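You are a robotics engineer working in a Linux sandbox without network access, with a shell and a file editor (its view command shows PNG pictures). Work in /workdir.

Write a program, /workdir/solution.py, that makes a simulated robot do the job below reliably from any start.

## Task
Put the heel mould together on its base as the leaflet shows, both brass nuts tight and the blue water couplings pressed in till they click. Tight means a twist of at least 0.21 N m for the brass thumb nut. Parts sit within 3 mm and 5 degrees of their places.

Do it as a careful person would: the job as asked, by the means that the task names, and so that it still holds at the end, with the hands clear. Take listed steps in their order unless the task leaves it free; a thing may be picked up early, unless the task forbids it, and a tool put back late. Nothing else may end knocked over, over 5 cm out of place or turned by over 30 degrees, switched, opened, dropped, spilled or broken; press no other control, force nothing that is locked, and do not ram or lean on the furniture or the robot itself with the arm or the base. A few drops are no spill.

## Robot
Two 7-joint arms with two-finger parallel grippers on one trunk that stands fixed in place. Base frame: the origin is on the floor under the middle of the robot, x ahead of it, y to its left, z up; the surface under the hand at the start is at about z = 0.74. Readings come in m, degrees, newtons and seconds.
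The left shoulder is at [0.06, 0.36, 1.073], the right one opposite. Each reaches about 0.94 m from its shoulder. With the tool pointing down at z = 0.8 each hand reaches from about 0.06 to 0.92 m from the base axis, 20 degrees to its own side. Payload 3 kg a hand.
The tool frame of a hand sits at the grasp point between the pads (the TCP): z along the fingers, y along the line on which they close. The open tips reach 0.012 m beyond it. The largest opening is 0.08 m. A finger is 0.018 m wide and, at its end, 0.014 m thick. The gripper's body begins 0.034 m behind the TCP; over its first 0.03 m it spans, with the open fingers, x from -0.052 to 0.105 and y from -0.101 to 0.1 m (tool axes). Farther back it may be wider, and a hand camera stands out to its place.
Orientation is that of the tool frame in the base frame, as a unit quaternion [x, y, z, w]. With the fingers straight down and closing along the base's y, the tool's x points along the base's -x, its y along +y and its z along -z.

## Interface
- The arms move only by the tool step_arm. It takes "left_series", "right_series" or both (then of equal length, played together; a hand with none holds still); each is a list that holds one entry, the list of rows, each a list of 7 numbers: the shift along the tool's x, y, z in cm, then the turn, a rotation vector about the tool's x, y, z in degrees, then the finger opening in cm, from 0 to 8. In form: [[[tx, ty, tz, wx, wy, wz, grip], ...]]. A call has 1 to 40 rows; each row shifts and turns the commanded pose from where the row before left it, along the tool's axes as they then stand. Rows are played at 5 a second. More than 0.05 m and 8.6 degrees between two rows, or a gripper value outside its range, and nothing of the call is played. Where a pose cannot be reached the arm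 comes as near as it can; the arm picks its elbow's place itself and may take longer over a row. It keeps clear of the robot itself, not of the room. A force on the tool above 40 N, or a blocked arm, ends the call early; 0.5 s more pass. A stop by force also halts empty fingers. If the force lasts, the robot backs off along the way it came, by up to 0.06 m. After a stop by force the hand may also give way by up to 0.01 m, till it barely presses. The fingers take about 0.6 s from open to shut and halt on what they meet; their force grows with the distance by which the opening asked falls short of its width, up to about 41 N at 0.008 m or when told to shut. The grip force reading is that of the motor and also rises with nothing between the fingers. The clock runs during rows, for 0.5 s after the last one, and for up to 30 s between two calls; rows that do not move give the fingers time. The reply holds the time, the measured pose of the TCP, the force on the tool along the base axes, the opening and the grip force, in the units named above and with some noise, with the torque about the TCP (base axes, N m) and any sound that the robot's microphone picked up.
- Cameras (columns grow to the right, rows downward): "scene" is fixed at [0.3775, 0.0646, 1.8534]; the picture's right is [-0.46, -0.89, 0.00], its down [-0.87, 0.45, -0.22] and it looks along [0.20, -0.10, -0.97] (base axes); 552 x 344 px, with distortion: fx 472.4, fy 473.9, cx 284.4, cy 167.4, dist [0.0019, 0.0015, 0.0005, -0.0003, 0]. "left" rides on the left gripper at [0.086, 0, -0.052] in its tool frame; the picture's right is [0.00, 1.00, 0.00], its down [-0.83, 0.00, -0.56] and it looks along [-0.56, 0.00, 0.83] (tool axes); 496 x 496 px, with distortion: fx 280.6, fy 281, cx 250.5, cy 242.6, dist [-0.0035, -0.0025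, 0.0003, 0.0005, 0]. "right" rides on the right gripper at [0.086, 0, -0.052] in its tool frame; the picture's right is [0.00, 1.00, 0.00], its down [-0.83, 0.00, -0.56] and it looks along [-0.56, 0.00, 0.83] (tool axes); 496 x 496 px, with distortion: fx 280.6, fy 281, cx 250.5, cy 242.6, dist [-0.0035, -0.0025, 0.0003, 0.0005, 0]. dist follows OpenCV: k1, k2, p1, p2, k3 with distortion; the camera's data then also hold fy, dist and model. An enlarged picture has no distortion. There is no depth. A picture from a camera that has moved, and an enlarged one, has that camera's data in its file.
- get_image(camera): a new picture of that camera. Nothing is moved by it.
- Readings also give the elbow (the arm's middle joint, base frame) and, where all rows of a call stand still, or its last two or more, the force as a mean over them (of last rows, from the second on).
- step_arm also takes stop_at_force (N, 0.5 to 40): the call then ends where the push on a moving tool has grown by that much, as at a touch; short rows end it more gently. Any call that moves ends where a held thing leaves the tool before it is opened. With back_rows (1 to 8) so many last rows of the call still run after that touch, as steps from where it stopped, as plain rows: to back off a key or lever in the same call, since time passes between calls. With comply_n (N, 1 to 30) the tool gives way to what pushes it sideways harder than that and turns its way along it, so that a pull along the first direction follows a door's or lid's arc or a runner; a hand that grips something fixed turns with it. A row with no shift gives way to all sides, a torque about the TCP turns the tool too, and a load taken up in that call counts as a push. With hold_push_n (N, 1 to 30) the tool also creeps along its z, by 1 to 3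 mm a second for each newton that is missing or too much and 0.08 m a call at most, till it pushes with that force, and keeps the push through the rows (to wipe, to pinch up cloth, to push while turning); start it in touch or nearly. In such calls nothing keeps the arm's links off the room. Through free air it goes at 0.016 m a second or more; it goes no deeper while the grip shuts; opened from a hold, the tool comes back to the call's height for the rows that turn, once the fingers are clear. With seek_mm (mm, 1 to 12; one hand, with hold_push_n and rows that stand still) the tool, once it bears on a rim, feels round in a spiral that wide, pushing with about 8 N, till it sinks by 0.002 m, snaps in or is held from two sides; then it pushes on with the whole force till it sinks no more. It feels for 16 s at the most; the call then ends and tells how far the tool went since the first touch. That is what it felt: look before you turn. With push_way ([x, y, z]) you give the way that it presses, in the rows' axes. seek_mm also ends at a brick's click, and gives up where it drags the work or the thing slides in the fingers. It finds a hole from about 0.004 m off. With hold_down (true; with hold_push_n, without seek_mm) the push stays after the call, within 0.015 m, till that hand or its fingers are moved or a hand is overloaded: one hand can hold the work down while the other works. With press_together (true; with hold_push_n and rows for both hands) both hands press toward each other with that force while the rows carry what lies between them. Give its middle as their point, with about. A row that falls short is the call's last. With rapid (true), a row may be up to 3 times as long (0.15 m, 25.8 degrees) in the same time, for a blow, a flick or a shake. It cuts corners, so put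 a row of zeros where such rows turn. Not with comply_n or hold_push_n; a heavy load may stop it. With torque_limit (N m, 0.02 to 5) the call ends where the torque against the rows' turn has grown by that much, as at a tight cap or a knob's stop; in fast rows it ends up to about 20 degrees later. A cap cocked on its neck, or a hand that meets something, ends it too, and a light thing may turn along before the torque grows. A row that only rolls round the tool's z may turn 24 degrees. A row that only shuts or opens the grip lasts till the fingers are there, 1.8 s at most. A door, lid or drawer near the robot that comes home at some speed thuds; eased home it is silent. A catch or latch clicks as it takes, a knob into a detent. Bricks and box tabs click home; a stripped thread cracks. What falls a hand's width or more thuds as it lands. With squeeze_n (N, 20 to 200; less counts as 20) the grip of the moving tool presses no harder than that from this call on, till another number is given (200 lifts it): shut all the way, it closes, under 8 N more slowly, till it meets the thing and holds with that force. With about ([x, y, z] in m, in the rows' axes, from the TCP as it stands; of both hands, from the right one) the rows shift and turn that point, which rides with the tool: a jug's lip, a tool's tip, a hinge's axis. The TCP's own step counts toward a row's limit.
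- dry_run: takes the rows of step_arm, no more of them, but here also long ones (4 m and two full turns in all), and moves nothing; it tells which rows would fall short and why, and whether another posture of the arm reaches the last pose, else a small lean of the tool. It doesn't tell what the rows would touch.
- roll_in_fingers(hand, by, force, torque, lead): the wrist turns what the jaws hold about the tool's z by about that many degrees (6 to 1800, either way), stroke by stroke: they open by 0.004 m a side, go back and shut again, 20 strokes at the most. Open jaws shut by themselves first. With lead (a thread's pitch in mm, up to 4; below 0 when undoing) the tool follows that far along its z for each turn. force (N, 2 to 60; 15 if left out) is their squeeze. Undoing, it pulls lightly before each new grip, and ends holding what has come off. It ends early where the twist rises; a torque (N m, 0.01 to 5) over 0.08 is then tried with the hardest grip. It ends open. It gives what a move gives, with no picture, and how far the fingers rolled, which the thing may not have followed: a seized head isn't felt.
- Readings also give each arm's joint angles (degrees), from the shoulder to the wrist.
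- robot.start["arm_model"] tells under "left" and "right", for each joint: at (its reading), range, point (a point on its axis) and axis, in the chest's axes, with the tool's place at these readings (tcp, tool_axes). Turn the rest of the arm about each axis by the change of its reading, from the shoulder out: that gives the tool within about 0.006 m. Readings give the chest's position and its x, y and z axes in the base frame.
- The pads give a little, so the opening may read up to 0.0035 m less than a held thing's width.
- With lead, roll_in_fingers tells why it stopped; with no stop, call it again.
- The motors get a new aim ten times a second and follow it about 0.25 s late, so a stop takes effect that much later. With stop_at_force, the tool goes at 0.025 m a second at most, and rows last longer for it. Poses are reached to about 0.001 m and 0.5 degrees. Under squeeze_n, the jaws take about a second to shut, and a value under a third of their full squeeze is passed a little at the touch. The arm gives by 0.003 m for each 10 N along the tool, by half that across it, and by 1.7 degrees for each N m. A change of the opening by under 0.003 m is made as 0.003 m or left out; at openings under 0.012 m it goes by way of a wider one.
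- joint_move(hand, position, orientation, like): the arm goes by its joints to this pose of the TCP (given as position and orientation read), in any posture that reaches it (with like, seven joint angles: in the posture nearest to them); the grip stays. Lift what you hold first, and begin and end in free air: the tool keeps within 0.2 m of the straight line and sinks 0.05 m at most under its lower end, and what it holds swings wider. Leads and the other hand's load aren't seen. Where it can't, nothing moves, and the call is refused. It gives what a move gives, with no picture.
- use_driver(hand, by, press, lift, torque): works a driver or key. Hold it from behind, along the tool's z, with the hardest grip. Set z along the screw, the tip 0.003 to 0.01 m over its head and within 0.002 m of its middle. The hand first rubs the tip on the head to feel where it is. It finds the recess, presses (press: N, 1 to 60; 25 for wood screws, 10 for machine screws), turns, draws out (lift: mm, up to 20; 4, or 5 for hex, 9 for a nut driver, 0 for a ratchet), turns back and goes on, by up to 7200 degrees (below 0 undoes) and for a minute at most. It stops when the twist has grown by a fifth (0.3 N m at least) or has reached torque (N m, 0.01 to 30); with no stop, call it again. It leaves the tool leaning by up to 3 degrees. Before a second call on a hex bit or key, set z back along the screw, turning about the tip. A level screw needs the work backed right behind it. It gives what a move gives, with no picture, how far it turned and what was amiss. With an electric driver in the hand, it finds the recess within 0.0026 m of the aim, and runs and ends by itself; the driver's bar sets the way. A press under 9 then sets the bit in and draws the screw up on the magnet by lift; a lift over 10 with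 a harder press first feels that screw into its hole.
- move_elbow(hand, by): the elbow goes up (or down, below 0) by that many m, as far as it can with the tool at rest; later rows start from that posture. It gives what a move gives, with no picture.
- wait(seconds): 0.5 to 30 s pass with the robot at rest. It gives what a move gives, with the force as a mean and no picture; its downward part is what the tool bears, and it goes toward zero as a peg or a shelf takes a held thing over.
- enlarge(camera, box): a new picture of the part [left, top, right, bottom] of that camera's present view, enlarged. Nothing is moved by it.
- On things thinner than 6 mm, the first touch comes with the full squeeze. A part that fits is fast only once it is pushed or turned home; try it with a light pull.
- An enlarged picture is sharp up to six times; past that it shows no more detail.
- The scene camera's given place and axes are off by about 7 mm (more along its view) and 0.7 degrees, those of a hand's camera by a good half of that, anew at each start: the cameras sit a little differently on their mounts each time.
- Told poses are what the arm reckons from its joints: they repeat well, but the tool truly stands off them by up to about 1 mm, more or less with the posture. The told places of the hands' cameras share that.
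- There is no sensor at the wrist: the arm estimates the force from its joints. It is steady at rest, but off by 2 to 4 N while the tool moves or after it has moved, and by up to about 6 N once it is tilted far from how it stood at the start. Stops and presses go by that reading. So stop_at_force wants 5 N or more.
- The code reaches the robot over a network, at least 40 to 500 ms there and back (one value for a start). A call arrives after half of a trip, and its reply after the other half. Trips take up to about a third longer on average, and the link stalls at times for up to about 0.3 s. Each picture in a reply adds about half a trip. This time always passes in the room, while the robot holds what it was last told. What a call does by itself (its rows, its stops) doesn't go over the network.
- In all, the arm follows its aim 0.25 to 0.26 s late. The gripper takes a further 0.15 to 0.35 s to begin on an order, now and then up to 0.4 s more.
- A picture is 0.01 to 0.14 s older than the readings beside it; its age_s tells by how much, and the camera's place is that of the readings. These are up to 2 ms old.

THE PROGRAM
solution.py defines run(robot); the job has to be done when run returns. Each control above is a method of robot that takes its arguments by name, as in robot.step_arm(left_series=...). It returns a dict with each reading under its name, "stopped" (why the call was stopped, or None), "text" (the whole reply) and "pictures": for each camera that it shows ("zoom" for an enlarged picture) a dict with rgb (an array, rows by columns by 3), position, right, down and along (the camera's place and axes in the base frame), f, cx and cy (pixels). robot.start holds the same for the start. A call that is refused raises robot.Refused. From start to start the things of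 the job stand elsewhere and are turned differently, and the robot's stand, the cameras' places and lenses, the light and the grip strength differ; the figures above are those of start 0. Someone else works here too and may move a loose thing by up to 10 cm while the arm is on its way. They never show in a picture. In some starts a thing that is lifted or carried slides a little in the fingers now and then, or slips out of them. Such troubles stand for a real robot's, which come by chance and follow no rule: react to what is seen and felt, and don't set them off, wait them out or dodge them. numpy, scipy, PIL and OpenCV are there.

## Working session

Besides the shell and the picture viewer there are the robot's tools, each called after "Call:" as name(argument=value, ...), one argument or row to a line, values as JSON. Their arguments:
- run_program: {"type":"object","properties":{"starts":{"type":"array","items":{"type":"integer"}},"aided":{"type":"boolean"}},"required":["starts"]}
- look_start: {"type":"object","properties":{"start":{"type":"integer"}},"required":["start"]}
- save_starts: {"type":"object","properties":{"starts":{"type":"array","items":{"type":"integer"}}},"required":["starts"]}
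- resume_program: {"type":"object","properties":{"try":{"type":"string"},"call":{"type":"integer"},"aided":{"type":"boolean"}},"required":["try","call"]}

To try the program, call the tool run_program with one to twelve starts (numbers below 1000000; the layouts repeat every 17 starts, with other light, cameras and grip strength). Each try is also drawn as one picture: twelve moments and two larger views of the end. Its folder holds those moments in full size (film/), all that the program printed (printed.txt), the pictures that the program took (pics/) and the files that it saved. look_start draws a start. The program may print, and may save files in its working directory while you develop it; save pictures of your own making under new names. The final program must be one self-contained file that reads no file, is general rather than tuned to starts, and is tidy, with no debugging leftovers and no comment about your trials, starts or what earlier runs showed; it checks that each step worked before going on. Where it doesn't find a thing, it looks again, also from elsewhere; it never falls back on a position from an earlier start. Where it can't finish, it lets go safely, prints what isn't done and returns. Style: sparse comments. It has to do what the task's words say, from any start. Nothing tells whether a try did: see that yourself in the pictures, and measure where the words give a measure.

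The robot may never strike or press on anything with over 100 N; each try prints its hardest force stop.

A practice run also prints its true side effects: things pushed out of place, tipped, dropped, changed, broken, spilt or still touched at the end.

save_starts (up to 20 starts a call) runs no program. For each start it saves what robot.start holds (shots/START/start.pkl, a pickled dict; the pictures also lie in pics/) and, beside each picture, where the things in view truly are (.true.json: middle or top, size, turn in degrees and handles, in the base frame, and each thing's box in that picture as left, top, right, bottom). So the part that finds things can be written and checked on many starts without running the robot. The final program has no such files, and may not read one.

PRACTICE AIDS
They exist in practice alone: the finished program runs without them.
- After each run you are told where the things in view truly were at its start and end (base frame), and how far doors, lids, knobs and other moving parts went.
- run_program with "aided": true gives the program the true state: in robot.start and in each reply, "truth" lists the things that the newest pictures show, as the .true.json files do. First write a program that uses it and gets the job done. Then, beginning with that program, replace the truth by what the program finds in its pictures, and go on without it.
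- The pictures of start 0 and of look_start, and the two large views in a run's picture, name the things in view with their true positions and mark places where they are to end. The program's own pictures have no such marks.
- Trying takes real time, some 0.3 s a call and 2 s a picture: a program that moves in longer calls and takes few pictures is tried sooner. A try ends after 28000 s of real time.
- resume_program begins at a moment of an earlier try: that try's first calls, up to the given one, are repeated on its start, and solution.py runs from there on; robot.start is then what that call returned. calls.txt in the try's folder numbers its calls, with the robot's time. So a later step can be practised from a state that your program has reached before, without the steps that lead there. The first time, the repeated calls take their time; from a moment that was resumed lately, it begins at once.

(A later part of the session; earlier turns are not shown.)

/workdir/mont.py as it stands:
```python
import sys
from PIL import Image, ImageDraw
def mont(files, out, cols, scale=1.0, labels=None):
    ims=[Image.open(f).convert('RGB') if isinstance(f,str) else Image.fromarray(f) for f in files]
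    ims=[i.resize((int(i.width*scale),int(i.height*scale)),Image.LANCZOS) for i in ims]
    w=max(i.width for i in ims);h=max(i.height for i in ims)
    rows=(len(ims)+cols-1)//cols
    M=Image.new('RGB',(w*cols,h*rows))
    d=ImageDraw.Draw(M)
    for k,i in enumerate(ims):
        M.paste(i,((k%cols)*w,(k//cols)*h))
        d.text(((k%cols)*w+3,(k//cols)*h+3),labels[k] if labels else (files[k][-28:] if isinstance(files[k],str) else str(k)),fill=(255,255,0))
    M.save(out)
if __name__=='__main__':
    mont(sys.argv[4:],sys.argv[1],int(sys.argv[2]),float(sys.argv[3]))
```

```bash
cd /workdir; cat src/d_sight.py; cat t5.py; cat off.py
```

```text
FLAT = (4, 4, 0.3, 0.1, 0.1, 6)
LOOSE = (3, 3, 3, 3, 3, 6)


class Relief:
    """A map of the heights of things, in cells of a millimetre."""
    LOW, SIZE = (0.1, -0.75), (1050, 1500)

    def __init__(self, things=(), clutter=None):
        self.map = np.zeros(self.SIZE, np.float32)
        pieces = [thing.pose(piece) for thing in things for piece in thing.shape.pieces]
        for piece in sorted(pieces, key=lambda p: p[:, 2].max()):
            cells = ((piece[:, :2] - self.LOW) / MM * 8)[:, ::-1].astype(np.int32)
            cv2.fillConvexPoly(self.map, cv2.convexHull(cells), float(piece[:, 2].max() - TABLE), shift=3)
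        if clutter is not None:
            self.map = np.maximum(self.map, clutter)
        self.maps = {0: self.map}

    def cells(self, points):
        return tuple(np.clip((points[..., i] - (self.LOW[i] - MM / 2)) / MM, 0, self.SIZE[i] - 1).astype(np.int32) for i in (0, 1))

    def grown(self, margin):
        if margin not in self.maps:
            self.maps[margin] = cv2.dilate(self.map, disc(margin) if margin < 8 else np.ones((2 * margin + 1,) * 2, np.uint8))
        return self.maps[margin]

    def gap(self, points, margin=0):
        """How high the points are over whatever lies within the margin (mm) of them."""
        return points[..., 2] - TABLE - self.grown(margin)[self.cells(points)]


Relief.BARE = Relief()


def disc(r):
    return (np.hypot(*np.mgrid[-r:r + 1, -r:r + 1]) <= r + 0.3).astype(np.uint8)


def shades(rgb):
    """Brightness, redness and blueness, as logarithms."""
    r, g, b = cv2.split(np.log(rgb.astype(np.float32) + 6))
    return g, r - g, b - g


def colour_cast(rgb):
    """How a camera tints its pictures, judged by the mat."""
    _, warm, cold = shades(rgb)
    mat = (warm < -0.12) & (cold > 0.05)
    return (np.median(warm[mat]) + 0.29, np.median(cold[mat]) - 0.21) if mat.mean() > 0.02 else (0.0, 0.0)


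def materials(rgb, cast):
    """For each pixel, how well its colour suits each kind of stuff."""
    g, warm, cold = shades(rgb)
    warm, cold = warm - cast[0], cold - cast[1]
    hue, strength = np.degrees(np.arctan2(-cold, warm)), np.hypot(warm, cold)
    blue = ramp(cold + 0.45 * warm, 0.2, 0.3) * ramp(warm, -0.08, -0.18)
    mat = ramp(warm, -0.08, -0.15) * ramp(cold, 0.02, 0.08) * (1 - blue)
    grey = ramp(np.abs(warm), 0.16, 0.09) * ramp(np.abs(cold - 0.05), 0.32, 0.2)
    usual = np.median(g[mat > 0.5]) if (mat > 0.5).sum() > 500 else np.log(90)
    dark = np.maximum(grey * ramp(g - usual, 0.35, 0.0), ramp(g - usual, -0.5, -0.8) * ramp(cold, -0.25, -0.1) * (1 - blue))
    mat *= ramp(g - usual, -1.15, -0.85)
    brass = ramp(hue, 56, 64) * ramp(hue, 140, 120) * ramp(strength, 0.12, 0.3)
    copper = ramp(hue, 54, 46) * ramp(hue, -10, 8) * ramp(strength, 0.1, 0.22)
    wood = ramp(hue, 38, 46) * ramp(hue, 72, 64) * ramp(strength, 0.12, 0.22)
    return (np.stack([mat, grey, dark, brass, copper, blue, wood]) * 255).astype(np.uint8)


class View:
    """A picture of a hand camera, with what is needed to match models to it. stuff and hand are maps of half its size."""
    LOG = 8000

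    def __init__(self, picture, arm):
        self.arm, rgb = arm, picture['rgb'].astype(np.float32)
        axes = np.transpose([picture['right'], picture['down'], picture['along']])
        self.told = Pose(Rotation.from_matrix(axes).as_matrix(), picture['position'])
        self.f, self.centre = picture['f'], np.array([picture['cx'], picture['cy']])
        self.size = np.array(rgb.shape[1::-1])
        log = cv2.GaussianBlur(np.log(rgb + 14), (0, 0), 1.0)
        self.log = (log * self.LOG).astype(np.uint16)
        gx, gy = cv2.Sobel(log, cv2.CV_32F, 1, 0) / 8, cv2.Sobel(log, cv2.CV_32F, 0, 1) / 8
        a, b = (gy * gy - gx * gx).sum(2), (-2 * gx * gy).sum(2)
        self.edge_way = (np.round(np.arctan2(b, a) * 128 / np.pi) % 256).astype(np.uint8)
        self.edge_strength = (255 * ramp(np.sqrt(np.hypot(a, b)), 0.02, 0.07)).astype(np.uint8)
        self.stuff = materials(cv2.resize(cv2.GaussianBlur(rgb, (0, 0), 0.6), (self.size + 1) // 2, interpolation=cv2.INTER_AREA), arm.cast)
        self.hand = np.full(self.stuff.shape[1:], 9, np.float32)
        for piece in hand_pieces(arm.width)[:5]:
            self.cover((arm.lens @ arm.mount).local(piece))

    def cover(self, piece):
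        """Notes that a convex piece, given in the camera's frame, hides what lies behind it."""
        front = np.maximum(piece, (-9, -9, 0.02))
        pixels = self.centre + self.f * (front[:, None, :2] + corners((-1.5, -1.5), (1.5, 1.5)) * MM) / front[:, None, 2:]
        hull = cv2.convexHull((pixels / 2).reshape(-1, 2).astype(np.int32))
        self.hand = np.minimum(self.hand, cv2.fillConvexPoly(np.full_like(self.hand, 9), hull, float(front[:, 2].mean())))

    @property
    def camera(self):
        return self.told @ self.arm.mount

    def pixel(self, points, camera=None):
        q = (camera or self.camera).local(points)
        return self.centre + self.f * q[..., :2] / np.maximum(q[..., 2:], 0.01)

    def find(self, points):
        """The points' rows and columns, and which of them are in the picture and not behind the fingers."""
        q = self.camera.local(points).astype(np.float32)
        scale = self.f / np.maximum(q[..., 2], 0.01)
        col, row = ((q[..., i] * scale + (self.centre[i] + 0.5)).astype(np.int32) for i in (0, 1))
        seen = (col > 3) & (row > 3) & (col < self.size[0] - 4) & (row < self.size[1] - 4)
        row, col = row * seen, col * seen
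        return row, col, seen & (q[..., 2] < self.hand[row // 2, col // 2])

    @functools.lru_cache(12)
    def edges(self, slack):
        """For eight directions, how strong an edge runs that way within so many pixels."""
        maps, brush = [], disc(slack) if slack < 5 else np.ones((2 * slack - 1,) * 2, np.uint8)
        for way in range(0, 256, 32):
            share = (255 * ramp(np.cos((np.arange(256) - way) * np.pi / 128), 0.5, 0.85)).astype(np.uint8)
            maps.append(cv2.dilate(cv2.multiply(cv2.LUT(self.edge_way, share), self.edge_strength, scale=1 / 255), brush))
        return np.stack(maps)


RAY = np.r_[0.5, 1, 1.7, 2.6, 4:30:2, 30:160:5] * MM


class Sight:
    """The edges and surface points of a thing that one view can show."""

    def __init__(self, shape, pose, view, relief=None, most=400):
        self.view, eye = view, view.camera.p

        def exposed(points):
            ray = points[:, None] + unit(pose.local(eye) - points)[:, None] * RAY[RAY < 2 * shape.radius + 0.002, None]
            ok = ~shape.inside(ray, 0.15 * MM).any(1)
            if relief is not None:
                world = pose(points)
                ok &= (relief.gap(world[:, None] + unit(eye - world)[:, None] * RAY[4:, None]) > -MM).all(1)
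                ok &= view.find(world)[2]
            return ok
        points, tangents = shape.outline(pose.local(eye))
        keep = np.flatnonzero(exposed(points))
        self.share = max(1.0, len(keep) / most)
        keep = keep[(np.arange(min(most, len(keep))) * self.share).astype(int)]
        self.points, self.tangents = points[keep], tangents[keep]
        facing = (unit(pose.local(eye) - shape.skin) * shape.normals).sum(1)
        mirror = (shape.stuff <= GREY) & (shape.normals @ pose.R[2] < 0.6)
        keep = np.flatnonzero((facing > 0.35) & ~mirror)[:most // 2]
        keep = keep[exposed(shape.skin[keep])]
        self.skin, self.stuff = shape.skin[keep], shape.stuff[keep]

    def match(self, pose, reach):
        """Searches across each edge: gives the points, the way across, how far off the edge lies and how clear it is."""
        points, along = pose(self.points), self.tangents @ pose.R.T
        rays = points - self.view.camera.p
        across, pixel = unit(np.cross(rays, along)), np.linalg.norm(rays, axis=1).mean() / self.view.f
        reach = max(reach, 1.8 * pixel)
        steps = np.arange(-int(reach / pixel) - 2, int(reach / pixel) + 3) * pixel
        profile = 0
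        for aside in (-1.5, 0, 1.5):
            at = self.view.pixel((points + along * aside * pixel)[:, None] + across[:, None] * steps[:, None]).astype(np.float32)
            profile += cv2.remap(self.view.log, at[..., 0], at[..., 1], cv2.INTER_LINEAR, borderMode=cv2.BORDER_REPLICATE) / View.LOG
        slope = np.linalg.norm(profile[:, 2:] - profile[:, :-2], axis=2) / 6
        before, peak, after = slope[:, :-2], slope[:, 1:-1], slope[:, 2:]
        merit = np.minimum(peak, 0.1) * (peak > before) * (peak >= after) * np.exp(-(steps[2:-2] / reach) ** 2)
        best = np.arange(len(points)), merit.argmax(1)
        bend = np.minimum((before - 2 * peak + after)[best], -1e-9)
        miss = steps[2:-2][best[1]] + pixel * np.clip((before - after)[best] / bend / 2, -0.5, 0.5)
        clear = ramp(peak[best], 0.012, 0.05) * (merit[best] > 0) * self.view.find(points)[2]
        return points, across, miss, clear


def sights(shape, pose, views, relief, most=400):
    near = [v for v in views if v.find(pose(shape.skin[:40]))[2].any() or shape.radius > 0.06]
    found = [Sight(shape, pose, view, relief, most) for view in near]
    return [s for s in found if len(s.points) >= 8]


def refine(shape, pose, views, relief, doubt, reaches=(2, 1.3, 0.8, 0.5), axes=np.eye(3)):
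    """Pulls a pose onto the pictures' edges. doubt: how far off it may be, in mm along and degrees about the axes."""
    seen, pivot, moved = sights(shape, pose, views, relief), pose(shape.middle), np.zeros(6)
    frame = np.kron(np.eye(2), axes)
    prior = frame @ np.diag(1 / np.r_[np.multiply(doubt[:3], MM), np.radians(doubt[3:])] ** 2) @ frame.T
    for reach in reaches if seen else ():
        points, across, miss, clear = map(np.concatenate, zip(*(s.match(pose, reach * MM) for s in seen)))
        rows, step = np.c_[across, np.cross(points - pivot, across)], np.zeros(6)
        for _ in range(4):
            weight = clear / (1 + ((miss - rows @ step) / (max(0.15, reach / 3) * MM)) ** 2) / (0.5 * MM) ** 2
            step = np.linalg.solve(rows.T * weight @ rows + prior, rows.T * weight @ miss - prior @ moved)
        pose, pivot, moved = pose.twisted(step, pivot), pivot + step[:3], moved + step
    return pose


class Verdict(collections.namedtuple('Verdict', 'edges colours weight')):
    @property
    def good(self):
        return self.edges > 0.42 and self.colours > 0.55


def judge(shape, pose, views, relief, slack=0.45):
    """The share of the edges and of the colours that the pictures bear out, and the weight of that evidence."""
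    edges, colours, seen = [np.zeros(0)], [np.zeros(0)], sights(shape, pose, views, relief)
    for sight in seen:
        _, _, miss, clear = sight.match(pose, 2 * slack * MM)
        edges.append(clear * np.exp(-0.5 * (miss / (slack * MM)) ** 2))
        row, col, ok = sight.view.find(pose(sight.skin))
        colours.append(sight.view.stuff[sight.stuff, row // 2, col // 2][ok] / 255)
    edges, colours = np.concatenate(edges), np.concatenate(colours)
    edge, colour = edges.sum() / (len(edges) + 3), (colours.sum() + 1.5) / (len(colours) + 3)
    length = len(edges) * shape.pitch / max(1, len(seen))
    return Verdict(edge, colour, (edge - 0.3 + 0.6 * (colour - 0.75)) * np.sqrt(length))


def scan(shape, pose, shifts, views, relief, most=48, slack=1.1):
    """A rough score of the pose under each of the shifts."""
    edges, colours = np.zeros((2, 2, len(shifts)))
    centre = pose.shifted(shifts.mean(0))
    for sight in sights(shape, centre, views, relief, most):
        view, points = sight.view, centre(sight.points)
        way = view.pixel(points + 1e-4 * sight.tangents @ pose.R.T) - view.pixel(points)
        bins = np.round(np.arctan2(way[:, 1], way[:, 0]) * 8 / np.pi).astype(int) % 8
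        pixels = int(np.clip(round(slack * MM * view.f / np.linalg.norm(centre(shape.middle) - view.camera.p)), 1, 12))
        for total, points, maps, layer, size in ((edges, sight.points, view.edges(pixels), bins, 1),
                                                 (colours, sight.skin, view.stuff, sight.stuff, 2)):
            row, col, ok = view.find(pose(points) + shifts[:, None])
            total += (maps[layer, row // size, col // size] * ok).sum(1) / 255, ok.sum(1)
    return edges[0] / (edges[1] + most / 4) + 0.6 * (colours[0] + 1) / (colours[1] + 2)


def square(reach, step, heights=(0,)):
    ticks = np.arange(-int(reach / step), int(reach / step) + 1) * step
    return grid(ticks, ticks, heights) * MM


def ranked(shape, poses, shifts, views, relief, most=48, slack=1.1):
    """Each pose under its best shift, with its score; the best first."""
    scores = [scan(shape, pose, shifts, views, relief, most, slack) for pose in poses]
    return sorted(((score.max(), pose.shifted(shifts[score.argmax()])) for score, pose in zip(scores, poses)), key=lambda pair: -pair[0])


def settle(shape, pose, views, relief, reach=6, turns=(0,), doubt=FLAT):
    """A search about a rough pose, then a fine fit."""
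    poses = [pose.turned(turn(Z, degrees), pose(shape.middle)) for degrees in turns]
    best = ranked(shape, poses, square(reach, 1.5 if reach < 10 else 2), views, relief, 48 if shape.radius < 0.06 else 150)
    return refine(shape, best[0][1], views, relief, doubt)


def hunt(shape, rests, spot, views, relief, reach, floors=(0,), tilted=False):
    """Likely poses near a spot, found from coarse to fine. floors: how high over the table its lowest point may be, in mm."""
    grain, raised = 4 if tilted else 2, max(floors) > 0
    step, poses = np.degrees(2.25 * grain * MM / shape.radius), []
    for rest in rests:
        slant = np.hypot(*rest[2, :2])
        span, apart = (360 if slant > 0.1 else shape.period, step) if shape.period else (360, step / max(slant, 0.01))
        poses += [shape.resting(turn(Z, yaw) @ rest, spot, TABLE) for yaw in np.arange(0, span, apart)]
    relief, found = Relief.BARE if raised else relief, []
    for score, pose in ranked(shape, poses, square(reach, grain, floors), views, relief, slack=0.55 * grain):
        if score > 0.7 and len(found) < 3 * grain - 2 and all(shape.apart(pose, other)[1] > 1.5 * step for other in found):
            found.append(pose)
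    while grain > 1:
        grain, step, better = grain / 2, step / 3, []
        shifts = square(2 * grain, grain, np.arange(-2, 3) * grain if raised else (0,))
        for pose in found:
            axes = [Z] * bool(shape.period or abs(pose.R[2, 2]) < 0.99) + [X, Y] * tilted
            turns = [np.eye(3)] + [turn(axis, k * step) for axis in axes for k in (1, -1)]
            better += ranked(shape, [pose.turned(R, pose(shape.middle)) for R in turns], shifts, views, relief, slack=0.7 * grain)[:1]
        found = [pose for _, pose in sorted(better, key=lambda pair: -pair[0])[:int(2 * grain)]]
    return found
exec(open('off.py').read())
tr='032_start102'; job=ck(tr+'/ck_285.8.pkl'); B=job.bench
L=[l.split() for l in open(f'runs/{tr}/views.txt')]; print([float(l[2]) for l in L if 285<float(l[2])<420])
for t0,t1 in ((285.8,305),(305,345),(380,470)):
    views=views_of(tr,job,t0,t1); t=time.time(); print(len(views),np.round(specks(views,BLUE),3).tolist()); B.find_plate(views); print(time.time()-t)
    if B.all(PLATE):
        p=B.all(PLATE)[0]; print(p.middle,p.height); B.things.remove(p)
        if t0<300: cv2.imwrite('v/a.png',np.hstack([draw(v,[(PLATE,p.pose)]) for v in views[:2]])[...,::-1])
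"offline harness"
import pickle,glob,sys,time,json,re,os
for f in sorted(glob.glob('/workdir/src/[a-y]_*.py')): exec(compile(open(f).read(),f,'exec'))
from mont import mont
np.set_printoptions(suppress=True,linewidth=170)
def load(f):
    start,out,*rest=pickle.load(open(f,"rb")); globals()["BASE0"]=Pose(*rest); st=dict(start); arms={s:Arm(None,st,s) for s in ('left','right')}; views=[]
    for side,pic,state in out:
        st.update({k:v for k,v in state.items() if k!='pictures'}); views.append(View(pic,arms[side]))
    return arms,views
def draw(v,things,relief=None,k=2):
    im=cv2.resize((255*(rgb_of(v)/255.)**0.75).astype(np.uint8),None,fx=k,fy=k)
    for sh,T in things:
        for s in sights(sh,T,[v],relief or Relief()):
            P=T(s.points); t=s.tangents@T.R.T*sh.pitch*MM*.3
            for a,b in zip(v.pixel(P-t),v.pixel(P+t)):
                cv2.line(im,tuple((((a+.5)*k-.5)*16).astype(int).tolist()),tuple((((b+.5)*k-.5)*16).astype(int).tolist()),(255,0,0),1,cv2.LINE_AA,4)
    return im[::-1,::-1].copy()
PAL=np.array([(40,70,110),(200,200,200),(70,40,70),(255,220,0),(255,80,30),(0,60,255),(150,110,70)])
def paint(v):
    s=v.stuff/255.; s=s*np.array([1,1,1.05,1,1,1,.9])[:,None,None]
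    im=(PAL[s.argmax(0)]*s.max(0).clip(0,1)[...,None]).astype(np.uint8); im[v.hand<9]=(0,120,0); return cv2.resize(im[::-1,::-1],None,fx=2,fy=2)
SH={s.name:s for s in (BASE,PLATE,CAVITY,PIN,LOCK,SEAT,PILLAR,NUT,SPRUE,COUPLING,RACK,LEAFLET)}
def world(d):
    arms,views=load(d+'/survey.pkl'); th,cl,top,m=pickle.load(open(d+'/world.pkl','rb')); W=Bench(); W.clutter,W.top=cl,top
    for n,R,p in th: W.add(SH[n],Pose(R,p))
    W.base=W.things[0]
    for s,a in arms.items(): a.mount=Pose(*m[s])
    return arms,views,W
def crops(views,P,things,n=3,half=45,relief=None):
    out=[]
    for v in best_views(views,np.array(P),n):
        im=draw(v,things,relief,4); u=(495-v.pixel(np.array(P)))*4
        out.append(cv2.getRectSubPix(im,(half*8,half*8),(float(u[0]),float(u[1]))))
    return out
from PIL import Image
def ck(path):
    return restore(None,path)
def zooms(tr,t0,t1=1e9):
    ns=sorted(int(os.path.basename(f).split('_')[0]) for f in glob.glob(f'runs/{tr}/pics/*_zoom.png')); ts=[float(l.split()[1]) for l in open(f'runs/{tr}/calls.txt') if 'enlarge' in l][-len(ns):]
    return [n for n,t in zip(ns,ts) if t0<t<t1]
def pic(tr,n,arm,width=.08):
    p=json.load(open(f'runs/{tr}/pics/{n:03d}_zoom.json')); p['rgb']=np.array(Image.open(f'runs/{tr}/pics/{n:03d}_zoom.png').convert('RGB'))
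    arm.state[arm.side+'_gripper_width']=width; return View(p,arm)
def views_of(tr,job,t0,t1=1e9):
    ns=sorted(int(os.path.basename(f).split('_')[0]) for f in glob.glob(f'runs/{tr}/pics/*_zoom.png')); A={a.side:a for a in job.arms}
    if os.path.exists(f'runs/{tr}/views.txt'):
        L=[l.split() for l in open(f'runs/{tr}/views.txt')]
        return [pic(tr,n,A[s],float(w)) for n,(s,w,t) in zip(ns[-len(L):],L) if t0<float(t)<t1]
    return [pic(tr,n,A['left' if json.load(open(f'runs/{tr}/pics/{n:03d}_zoom.json'))['position'][1]>0.03 else 'right']) for n in zooms(tr,t0,t1)]
def replay(tr):
    "job with the survey's views (no detection yet) and the rough base"
    L=int(tr.split('start')[1])%17
    class R: start=pickle.load(open(f'shots/{L}/start.pkl','rb'))
    job=Job(R); ns=sorted(int(os.path.basename(f).split('_')[0]) for f in glob.glob(f'runs/{tr}/pics/*_zoom.png')); A={a.side:a for a in job.arms}
    for a in job.arms: a.cast=colour_cast(np.array(Image.open(f'runs/{tr}/pics/000_{a.side}.png').convert('RGB')))
    Ls=[l.split() for l in open(f'runs/{tr}/views.txt')]; views=[]; base=None; n0=0
    while base is None:
        two=[pic(tr,ns[n0+i],A['left']) for i in (0,1)]; views+=two; n0+=2
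        for pose in slabs(views, DARK, 90, 300, 22, np.arange(-45, 46, 2.5), 3):
            pose = settle(BASE, pose, two, Relief.BARE, 8, (-2, 0, 2), LOOSE)
            if base is None and judge(BASE, pose, two, Relief.BARE, 1).good: base=Pose(turn(Z, heading(pose.R[:, 0])), (*pose.p[:2], TABLE))
    views=[]; last=None
    for n,(s,w,t) in list(zip(ns,Ls))[n0:]:
        p=json.load(open(f'runs/{tr}/pics/{n:03d}_zoom.json'))
        views.append(pic(tr,n,A[s],float(w)))
        if s=='right' and len(views)>8 and all(v.arm.side=='right' and v.camera.p[2]<TABLE+.305 for v in views[-6:]) or len(views)>=40: break
    return job,views,base
def truth_of(L):
    truth={}
    for f in glob.glob(f'shots/{L}/pics/*.true.json'):
        for x in json.load(open(f))['things']: truth[tuple(x['centre'])]=x['name']
    return truth
def save_job(job,f):
    cwd=os.getcwd(); os.chdir(os.path.dirname(f)); job.arms[0].state['clock']=0.0; checkpoint(job); os.chdir(cwd)
ST0=pickle.load(open('/workdir/shots/0/start.pkl','rb'))
def fk(side,q):
    m=ST0['arm_model'][side]; T=Pose(p=ST0['chest position']); ax=[]
    for p,a,d in zip(m['point'],m['axis'],np.subtract(q,m['at'])):
        ax.append((T(p),T.R@a)); T=T@Pose().turned(turn(a,d),np.array(p))
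    return T@Pose(np.transpose(m['tool_axes']),m['tcp']),ax
```

```bash
cd /workdir; cat src/c_arm.py src/a_note.py; sed -n 60,120p src/b_parts.py; cat sim.py all.sh lg.sh sm.sh
```

```text
DOWN = np.diag([-1.0, 1.0, -1.0])
OPEN = 0.08
EASY_JOINTS = (0, -25, 0, 137, 0, 68, 0)


class Trouble(Exception):
    """A step did not go as planned."""


class Mishap(Trouble):
    """A part slipped or was moved, through no fault of the plan."""


class Halt(Exception):
    """The job cannot go on."""


def attitude(yaw, lean=0.0):
    """Fingers down, the camera toward the robot at yaw 0; a lean over 0 lifts the camera's side."""
    return turn(Z, yaw) @ turn(Y, lean) @ DOWN


class Arm:
    def __init__(self, robot, state, side):
        self.robot, self.state, self.side = robot, state, side
        model = state['arm_model'][side]
        self.shoulder = np.add(state['chest position'], model['point'][0])
        self.sign, self.sense = np.sign(self.shoulder[1]), -np.sign(np.dot(model['axis'][6], model['tool_axes'][2]))
        self.rolls = np.sort(self.sense * np.array(model['range'][6]))
        self.grip, self.aim, self.snaps = OPEN, self.pose, 0
        picture = state['pictures'][side]
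        camera = np.transpose([picture['right'], picture['down'], picture['along']])
        self.lens = self.pose.inv() @ Pose(Rotation.from_matrix(camera).as_matrix(), picture['position'])
        self.mount, self.cast = Pose(), colour_cast(picture['rgb'])

    def read(self, name):
        return np.array(self.state[f'{self.side}_{name}'], float)

    @property
    def pose(self):
        return Pose(Rotation.from_quat(self.read('orientation')).as_matrix(), self.read('position'))

    def call(self, control, **arguments):
        try:
            reply = getattr(self.robot, control)(**arguments)
        except self.robot.Refused as refusal:
            raise Trouble(f'the robot refused: {refusal}')
        self.state.update({k: v for k, v in reply.items() if k != 'pictures'})
        if 'heard' in reply['text']: note('  HEARD', heard(self), self.state['clock'])
        self.snaps += any(sound in reply['text'] for sound in ('snap', 'click'))
        return reply

    def act(self, control, **arguments):
        """A control that moves the hand by itself."""
        reply = self.call(control, hand=self.side, **arguments)
        self.aim = self.pose
        return reply

    def split(self, pose):
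        """The tool's tilt and its yaw, counted the way round that the last joint allows."""
        tilt = swing(-Z, pose.R[:, 2])
        middle = heading(pose.p - self.shoulder) + self.rolls.mean()
        return rotvec(tilt), middle + wrap(heading(-tilt.T @ pose.R[:, 0]) - middle)

    def posture(self, R, p):
        """For many tool poses: how awkward each is (inf if out of reach), and points in the wrist and forearm."""
        z = R[..., 2]
        wrist = flange = p - 0.207 * z - self.shoulder
        for _ in range(6):
            span = np.linalg.norm(wrist, axis=1, keepdims=True)
            out = wrist / span
            up = unit(Z - out * out[:, 2:])
            drop = np.arccos(np.clip((0.3928 ** 2 + span ** 2 - 0.3266 ** 2) / (2 * 0.3928 * span), -1, 1)) + np.radians(12.1)
            forearm = out * np.cos(drop) - up * np.sin(drop)
            back = unit(z * (forearm * z).sum(1, keepdims=True) - forearm)
            wrist = 0.3 * wrist + 0.7 * (flange + 0.088 * back)
        span = np.linalg.norm(wrist, axis=1)
        bend = np.degrees(np.arccos(np.clip((forearm * z).sum(1), -1, 1)))
        roll = np.degrees(np.arctan2((R[..., 1] * back).sum(1), (R[..., 0] * back).sum(1)))
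        roll = np.abs(wrap(roll - self.rolls.mean())) - np.ptp(self.rolls) / 2
        near = np.linalg.norm((p - self.shoulder)[:, :2], axis=1)
        twist = np.degrees(np.arccos(np.clip((np.cross(back, z) * np.cross(out, up)).sum(1), -1, 1)))
        cost = (1.5 * ramp(span, 0.68, 0.716) + ramp(span, 0.36, 0.27) + ramp(bend, 30, 12) + 1.5 * ramp(roll, -40, -12)
                + 4 * ramp(twist, 55, 110) + ramp(near, 0.42, 0.3) + 2 * ramp(-p[:, 1] * self.sign, 0, 0.3))
        cost[(span > 0.716) | (span < 0.27) | (bend < 12) | (bend > 150) | (roll > -12) | (twist > 130) | (near < 0.3)] = np.inf
        self.dbg = span, bend, roll
        return cost, self.limb(self.shoulder + wrist, forearm, np.cross(back, z))

    def limb(self, wrist, along, hinge):
        return np.stack([wrist - a * along + b * self.sign * hinge for a in (0, 0.08, 0.16) for b in (0, 0.075)], -2)

    @property
    def forearm(self):
        """Those points as they stand now, by the joints' readings."""
        bend, roll = self.read('joint angles')[5:]
        back, z = self.pose.R @ level(self.sense * roll), self.pose.R[:, 2]
        return self.limb(self.pose.p - 0.207 * z + 0.088 * back, turn(np.cross(back, z), bend) @ z, np.cross(back, z))

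    def between(self, a, b, step, bend):
        (tilt_a, yaw_a), (tilt_b, yaw_b) = self.split(a), self.split(b)
        tilting, yawing = np.degrees(np.linalg.norm(tilt_b - tilt_a)), abs(yaw_b - yaw_a)
        turning = np.sqrt(tilting ** 2 + yawing ** 2 + tilting * yawing * max(map(np.linalg.norm, (tilt_a, tilt_b))))
        n = int(np.ceil(max(np.linalg.norm(b.p - a.p) / step, turning / bend, 1)))
        return [Pose(Rotation.from_rotvec(tilt_a + t * (tilt_b - tilt_a)).as_matrix() @ attitude(yaw_a + t * (yaw_b - yaw_a)),
                     a.p + t * (b.p - a.p)) for t in np.arange(1, n + 1) / n]

    def rows(self, stops, step, bend):
        rows, at = [], self.aim
        for stop in stops:
            for pose in self.between(at, stop, step, bend):
                move, at = at.inv() @ pose, pose
                rows.append([*(move.p * 100), *np.degrees(rotvec(move.R)), self.grip * 100])
        return np.array(rows).tolist()

    def play(self, rows, end, **options):
        """Rows start from the commanded pose, which is not told: it is reckoned, and drawn toward the readings."""
        for i in range(0, len(rows), 40):
            reply = self.call('step_arm', **{self.side + '_series': [rows[i:i + 40]]}, **options)
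            if reply['stopped']:
                break
        miss = np.r_[self.pose.p - end.p, rotvec(self.pose.R @ end.R.T)]
        lost = reply['stopped'] or 'hold_push_n' in options or np.linalg.norm(miss[:3]) > 6 * MM
        self.aim = self.pose if lost else end.twisted(0.25 * miss, end.p)
        return reply

    def look(self, point, span):
        """An enlarged picture about the point, that wide there."""
        picture = self.state['pictures'][self.side]
        q = (self.pose @ self.lens @ self.mount).local(point)
        size = np.array(picture['rgb'].shape[1::-1]) - 1
        half = np.clip(span / 2 * picture['f'] / q[2], size.min() / 12 + 1, size.min() / 2)
        middle = np.clip(np.array([picture['cx'], picture['cy']]) + picture['f'] * q[:2] / q[2], half, size - half)
        return self.view(*(middle - half), *(middle + half))

    def view(self, *box):
        note_view(self)
        return View(self.robot.enlarge(camera=self.side, box=[int(v) for v in box])['pictures']['zoom'], self)

    def aiming(self, point, distance, R):
        """The tool pose in which the camera looks straight at the point."""
        return Pose(R, point - R @ self.lens(distance * Z))

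    def go(self, *stops, step=0.04, bend=8.0, **options):
        return self.play(self.rows(stops, step, bend), stops[-1], **options)

    def can(self, *stops):
        """Whether the robot says that it reaches all of these in turn."""
        try:
            reply = self.robot.dry_run(**{self.side + '_series': [self.rows(stops, 0.25, 40)]})
        except self.robot.Refused:
            note('  dry refused')
            return False
        if 'fall short' in reply['text']: note('  short', reply['text'][:200])
        return 'fall short' not in reply['text']

    def stay(self, n=2, **options):
        return self.go(*[self.aim] * n, **options)

    def open(self, width):
        self.grip = float(np.clip(width, 0, OPEN))
        self.stay(4)

    def press(self, force, aside):
        """Pushes straight down, however the tool leans, and shifts aside meanwhile."""
        return self.go(*[self.aim.shifted(aside)] * 6, hold_push_n=force, push_way=(-self.aim.R[2]).tolist())

    @property
    def width(self):
        return float(self.read('gripper_width'))

    @property
    def home(self):
        return Pose(attitude(self.sign * 20), (0.45, self.sign * 0.5, TABLE + 0.38))

    @property
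    def swivel(self):
        """How far the elbow has swung aside from its highest place."""
        out = unit(self.pose((0, 0, -0.207)) - self.shoulder)
        return angle(np.cross(out, Z), np.cross(out, self.read('elbow') - self.shoulder))

    @property
    def is_wound(self):
        return self.swivel > 30 or np.abs(self.read('joint angles')[[0, 2]]).max() > 65

    def unwind(self):
        self.act('joint_move', position=self.home.p.tolist(), orientation=Rotation.from_matrix(self.home.R).as_quat().tolist(),
                 like=list(EASY_JOINTS))

    def effort(self, pose):
        return np.linalg.norm(pose.p - self.pose.p) + abs(self.split(pose)[1] - self.split(self.pose)[1]) / 300


import pickle, time
import builtins, os
def print(*words,file=None,**kw):
    if file or os.getcwd()=='/workdir': return builtins.print(*words,file=file,**kw)
    with open('log.txt','a') as f: builtins.print(*words,file=f,**kw)
    if words and str(words[0]).startswith(('Giving','Not done','The mould')): builtins.print(*words,**kw)
def note(*words):
    print(*[np.round(w, 2) if isinstance(w, (float, np.floating)) else w for w in words])
CAP=[5000]; CALLS=[0]; SHOTS=[0]; T0=time.time()
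def note_view(arm):
    with open('views.txt','a') as f: print(arm.side,arm.width,arm.state['clock'],file=f)
def note_arm(arm):
    arm.posture(*stacked([arm.pose]))
    with open('arm.txt','a') as f: builtins.print(arm.side,*arm.pose.p.round(3),*rotvec(arm.pose.R).round(3),*np.round(np.ravel(arm.dbg),3),*arm.read('joint angles'),*arm.read('elbow'),file=f)
def desc(T):
    yaw=heading(T.R[:,1])-90; return f'yaw {wrap(yaw):.0f} lean {np.degrees(np.arcsin(T.R[2,0])):.0f} z {(T.p[2]-TABLE)*1e3:.1f}'
def rgb_of(view): return np.clip(np.exp(view.log/View.LOG)-14,0,255)
def shot(view,things,name):
    im=cv2.resize((255*(rgb_of(view)/255.)**0.75).astype(np.uint8),None,fx=2,fy=2)
    for sh,T in things:
        for s in sights(sh,T,[view],Relief.BARE):
            P=T(s.points); t=s.tangents@T.R.T*sh.pitch*MM*.3
            for a,b in zip(view.pixel(P-t),view.pixel(P+t)):
                cv2.line(im,tuple((((a+.5)*2-.5)*16).astype(int).tolist()),tuple((((b+.5)*2-.5)*16).astype(int).tolist()),(255,0,0),1,cv2.LINE_AA,4)
    SHOTS[0]+=1; cv2.imwrite(f's{SHOTS[0]:03d}_{name}.jpg',im[::-1,::-1,::-1]); print(f'  s{SHOTS[0]:03d}',end='')
def checkpoint(job):
    SLOTS=[s for step in STEPS for s in step]; W=job.bench; st=job.arms[0].state
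    name=f"ck_{st['clock']:.1f}.pkl"
    pickle.dump(dict(things=[(t.shape.name,t.pose.R,t.pose.p,SLOTS.index(t.slot) if t.slot else None,{k:v for k,v in t.__dict__.items() if k not in ('shape','pose','slot')}) for t in W.things],
        clutter=(W.clutter[::2,::2]/MM).round().astype(np.uint8),top=np.packbits(W.top),leads=W.leads,
        arms=[(a.mount.R,a.mount.p,a.lens.R,a.lens.p,a.grip,a.aim.R,a.aim.p,a.cast) for a in job.arms],
        state={k:v for k,v in st.items() if k!='pictures'},pictures={k:{q:(w if q!='rgb' else w.shape) for q,w in v.items()} for k,v in st['pictures'].items()}),open(name,'wb'))
    print('CK',name,'real',round(time.time()-T0))
    if st['clock']>CAP[0]: raise SystemExit('dev time cap')
def restore(robot,path):
    c=pickle.load(open('/workdir/runs/'+path,'rb')); SLOTS=[s for step in STEPS for s in step]
    SH={s.name:s for s in (BASE,PLATE,CAVITY,PIN,LOCK,SEAT,PILLAR,NUT,SPRUE,COUPLING,RACK,LEAFLET)}
    class R: pass
    r=R(); r.start=dict(c['state'],pictures={k:dict(v,rgb=np.zeros(v['rgb'],np.uint8)) for k,v in c['pictures'].items()}); job=Job(r); W=job.bench
    for a,(mR,mp,lR,lp,g,aR,ap,*cast) in zip(job.arms,c['arms']): a.cast=cast[0] if cast else (0,0); a.robot,a.mount,a.lens,a.grip,a.aim=robot,Pose(mR,mp),Pose(lR,lp),g,Pose(aR,ap)
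    for n,Rm,p,s,more in c['things']:
        t=W.add(SH[n],Pose(Rm,p)); t.slot=SLOTS[s] if s is not None else None; t.__dict__.update(more)
    W.base=W.things[0]; W.leads=c['leads']; W.top=np.unpackbits(c['top'])[:W.top.size].reshape(W.top.shape)
    W.clutter=cv2.resize(c['clutter'].astype(np.float32)*MM,Relief.SIZE[::-1],interpolation=cv2.INTER_NEAREST)
    return job
def heard(arm): return ' | '.join(l for l in arm.state['text'].split('\n') if not l.startswith(('left_', 'right_', 'chest', 'clock', 'stopped', 'left ', 'right ', 'stops so')))
BASE, PLATE, CAVITY, LEAFLET = make_base(), make_plate(), make_cavity(), make_leaflet()
RACK = (Shape('rack', 4).box((-22, -82, 0), (22, 82, 26), WOOD).frame(22, 82, 26).frame(22, 82, 0)
        .bore([(7.6, 4), (7.6, 27)], (0, -60)).bore([(7.6, 4), (7.6, 27)], (0, 60)).bore([(6, 4), (6, 27)]).done(period=180))
PIN = (Shape('core pin', 2).lathe([(7, 0), (7.9, 1.5), (7.9, 23.6), (7, 24.6)], DARK, rings=(1, 2, 3), tubes=(1,))
       .lathe([(1.8, 24.6), (1.8, 35), (1, 36)], GREY, tubes=(0,)).done((0, 90)))
LOCK = (Shape('locking block').box((-7, -27, 4), (7, 27, 41.5), BRASS).frame(7, 27, 4).frame(7, 27, 41.5).posts(7, 27, 4, 41.5)
        .box((-5, -25, 0), (5, 25, 4), BRASS).frame(5, 25, 0).box((-6.5, -26.5, 41.5), (6.5, 26.5, 42), BRASS).frame(6.5, 26.5, 42)
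        .done((0, 180, SIDES[0], SIDES[2]), 180))
SEAT = (Shape('seat core').lathe([(19, 0), (21, 2), (21, 5.4)], DARK, rings=(0,))
        .lathe([(24, 5.4), (24, 15.5), (23.1, 16.5)], DARK, rings=(0, 1, 2), tubes=(0,))
        .ring(7.5, 16.5).ring(6.5, 0).bore([(6.5, -1), (6.5, 15.5), (7.7, 16.8)]).done((0, 180, 90)))
PILLAR = Shape('guide pillar').lathe([(5, 0), (7, 3), (7, 93), (5, 96)], GREY, rings=(0, 3), tubes=(1,)).done((90, 0))
NUT = (Shape('thumb nut', 2).lathe([(8.8, 0), (8.8, 7.8)], BRASS, rings=(0,), tubes=(0,))
       .lathe([(15.2, 7.8), (15.2, 17.8), (14, 19)], BRASS, rings=(0, 1, 2), tubes=(0,))
       .ring(5.1, 19).ring(5.1, 0).bore([(5.1, -1), (5.1, 20)]).done((0, 180, 90, 50.5)))
SPRUE = (Shape('sprue bush', 2).lathe([(4, 0), (5.15, 2), (5.15, 20.2)], COPPER, rings=(0,), tubes=(1,))
         .lathe([(11, 20.2), (11, 32.2), (10, 33.4)], COPPER, rings=(0, 1, 2), tubes=(0,))
         .ring(2.9, 33.4).bore([(2.9, 25), (2.9, 34)]).done((0, 180, 90, 72)))
COUPLING = (Shape('water coupling', 2).lathe([(2.9, 0), (3.85, 1.4), (3.85, 11)], BRASS, rings=(0, 2), tubes=(1,))
            .lathe([(8.5, 11), (8.5, 27.1), (6.8, 29)], BLUE, rings=(0, 1, 2), tubes=(0,))
            .lathe([(4.4, 29), (4.4, 33.5), (3.4, 35)], BRASS, rings=(0, 2), tubes=(0,)).done((90, 0, 180)))


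def hand_pieces(opening):
    """Convex pieces of the gripper in its own frame: four of the fingers, then body, sensor box, camera and wrist."""
    w, pieces = opening / MM / 2, []
    for k in (-1, 1):
        knuckle = corners((-9.3, k * (w + 6), -6), (9.3, k * (w + 14.5), -5))
        pieces.append(np.vstack([knuckle, corners((-8.8, k * w, -5.5), (8.8, k * (w + 13), 12))]))
        pieces.append(np.vstack([knuckle, corners((-10.5, k * (w + 11), -35), (10.5, k * (w + 26.5), -24))]))
    pieces += [corners((-22, -104, -100), (22, 104, -32.5)), corners((-54, -19.5, -85), (-20, 19.5, -42.5)),
               corners((-13, -13, -27), (13, 13, -1)) @ turn(Y, -34.2).T + (86, 0, -52),
               np.vstack([corners((80, -7, -77), (84, 7, -64)), corners((20, -7, -102), (24, 7, -89))]),
               corners((-35, -112, -140), (35, 112, -100)),
               np.vstack([circle(52, z, (0, 0), 12) for z in (-102, -260)])]
    return [piece * MM for piece in pieces]


class Slot:
    """A part's place on its host. entry: the height over it from which the part is guided;
    aside: how far outward it comes down; shorts: the heights over it at which it may be let go;
    tight: the height below which it has to be pressed or screwed."""

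    def __init__(self, shape, host, y, z, entry, yaw=0, aside=0, shorts=(0,), tight=0):
        self.shape, self.host, self.entry, self.shorts, self.tight = shape, host, entry * MM, shorts, tight * MM
        self.local, self.aside = Pose(turn(Z, np.sign(y) * yaw), (0, y * MM, z * MM)), np.sign(y) * aside * MM * Y
        self.name = shape.name if y == 0 else f'{shape.name} at {y:+.0f} mm'


def pair(shape, host, y, *sizes, **more):
    return [Slot(shape, host, k * y, *sizes, **more) for k in (1, -1)]


STEPS = [pair(PIN, BASE, HOLE_Y, 6, 14, shorts=(0, 3, 6)),
         pair(CAVITY, BASE, HOLE_Y - 14.5, 20, 22, 90), pair(CAVITY, BASE, HOLE_Y + 14.5, 20, 52, -90, 2),
         pair(LOCK, BASE, 68.8, 20, 52, 90, 2), pair(SEAT, BASE, HOLE_Y, 66.6, 5.4),
         pair(PILLAR, BASE, BUSH_Y, 6, 26.5), [Slot(PLATE, BASE, 0, PLATE_Z, 28)], pair(NUT, PLATE, STUD_Y, 12, 16, tight=11.5),
         pair(SPRUE, PLATE, HOLE_Y, -8.2, 20.2, shorts=(0, 4, 8), tight=16.5), pair(COUPLING, PLATE, PORT_Y, 5, 11, shorts=(0, 4), tight=8)]
exec(open('off.py').read())
def mock(job,quiet=False):
    W=job.bench; K=job.worker; lost=[]; T=[time.time()]; _lose=W.lose; job.n=0; job.log=[]
    def lose(t): lost.append(t); _lose(t)
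    W.lose=lose
    def dt(): a=time.time()-T[0]; T[0]=time.time(); return f'{a:.0f}s'
    def transfer(m):
        t,g=m.thing,m.goal; job.n+=1
        line=f"{t.shape.name} {t.middle.round(3)[:2]} {int(angle(t.pose.R[:,2],Z))} > {g.slot.name[-8:] if g.slot else (g.pose.p.round(2)[:2].tolist(),int(angle(g.settled.R[:,2],Z)))} {m.arm.side[0]} {m.cost:.1f} {desc(m.grasp)} op{m.opening*1e3:.0f} > {desc(g.pose@m.held.inv())} {dt()}"
        job.log.append(line)
        if not quiet and (g.slot is None and t.shape is not PLATE and m.cost>4 or m.cost>5): print(line)
        t.pose,t.slot,t.done=g.settled,g.slot,g.slot is not None
        if job.n>40: raise Halt('loop')
    def pull(pl,u):
        B=W.base.pose; job.n+=1
        q=B.inv()@PLATE.nearest(pl.pose,B); al=B.local(u.start.p)[1]-q.p[1]
        if abs(al)<u.opening/2-.005: q=Pose(np.eye(3),(0.095,q.p[1],0))
        else:
            dd=np.linalg.norm(u.start.p-u.end.p)-.005; lever=.143+abs(al)-u.opening/2-.007
            q=q.turned(turn(Z,np.sign(al)*np.degrees(dd/lever)),q((0,-np.sign(al)*.143,0)))
        pl.pose=B@q
    def search(shape): raise Halt('SEARCH '+shape.name+str([t.middle.round(3) for t in lost]))
    K.transfer,K.pull,job.search=transfer,pull,search
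    globals()['checkpoint']=lambda j:None
    return job
if __name__=='__main__':
    job=mock(ck(sys.argv[1]+'/ck_0.0.pkl')); t=time.time(); print('--- L',int(sys.argv[1].split('start')[1])%17)
    try: job.assemble(); print('OK',job.n,f'{time.time()-t:.0f}s plate',[l[12:60] for l in job.log if l.startswith('cover')][0])
    except Halt as t: print('FAIL',t)
#!/bin/bash
# all.sh script [args]: run on all 17 stored surveys -> v/o_TRY.txt
s=$1; shift; export OMP_NUM_THREADS=1 OPENBLAS_NUM_THREADS=1
tr ' ' '\n' < S17 | xargs -P2 -I{} sh -c "python3 $s {} $* > v/o_{}.txt 2>&1"
for t in $(cat S17); do cat v/o_$t.txt; done
#!/bin/bash
# compact log
f=runs/$1/log.txt; [ -f $f ] || f=runs/$1/printed.txt
grep -v '^left_\|^right_\|^chest\|^clock' $f | sed -e 's/stopped in row [0-9]* ([a-z]* hand): the force on the tool changed.*/TOUCH/' -e 's/stopped in row [0-9]* ([a-z]* hand): the held thing left the tool; the commanded pose is now the measured one/SLIP/' -e 's/the twist at the wrist rose to the torque asked for/TWIST/' -e 's/  */ /g' -e 's/\[ /[/g' | cut -c1-${W:-170}
#!/bin/bash
# summary of unusual events
for d in "$@"; do echo "--- $d L$(( ${d#*start} % 17 )) grip $(./lg.sh $d | grep -m1 ' shut' | awk '{print $4}') moves $(./lg.sh $d | grep -c '^==') $(./lg.sh $d | grep CK | tail -1)"
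W=${W:-150} ./lg.sh $d | awk '/^==/{h=$0; s=0; if ($0 !~ /secure/) next; print h; s=1; next} /Retry|STOP|Giving|Not done|gone|hunch|Trace|Error|dry/{if(!s&&h){sub(/ yaw.*clock/," clock",h); print h}; s=1; print "    " substr($0,1,130)}' | uniq | head -${N:-24}; done
```

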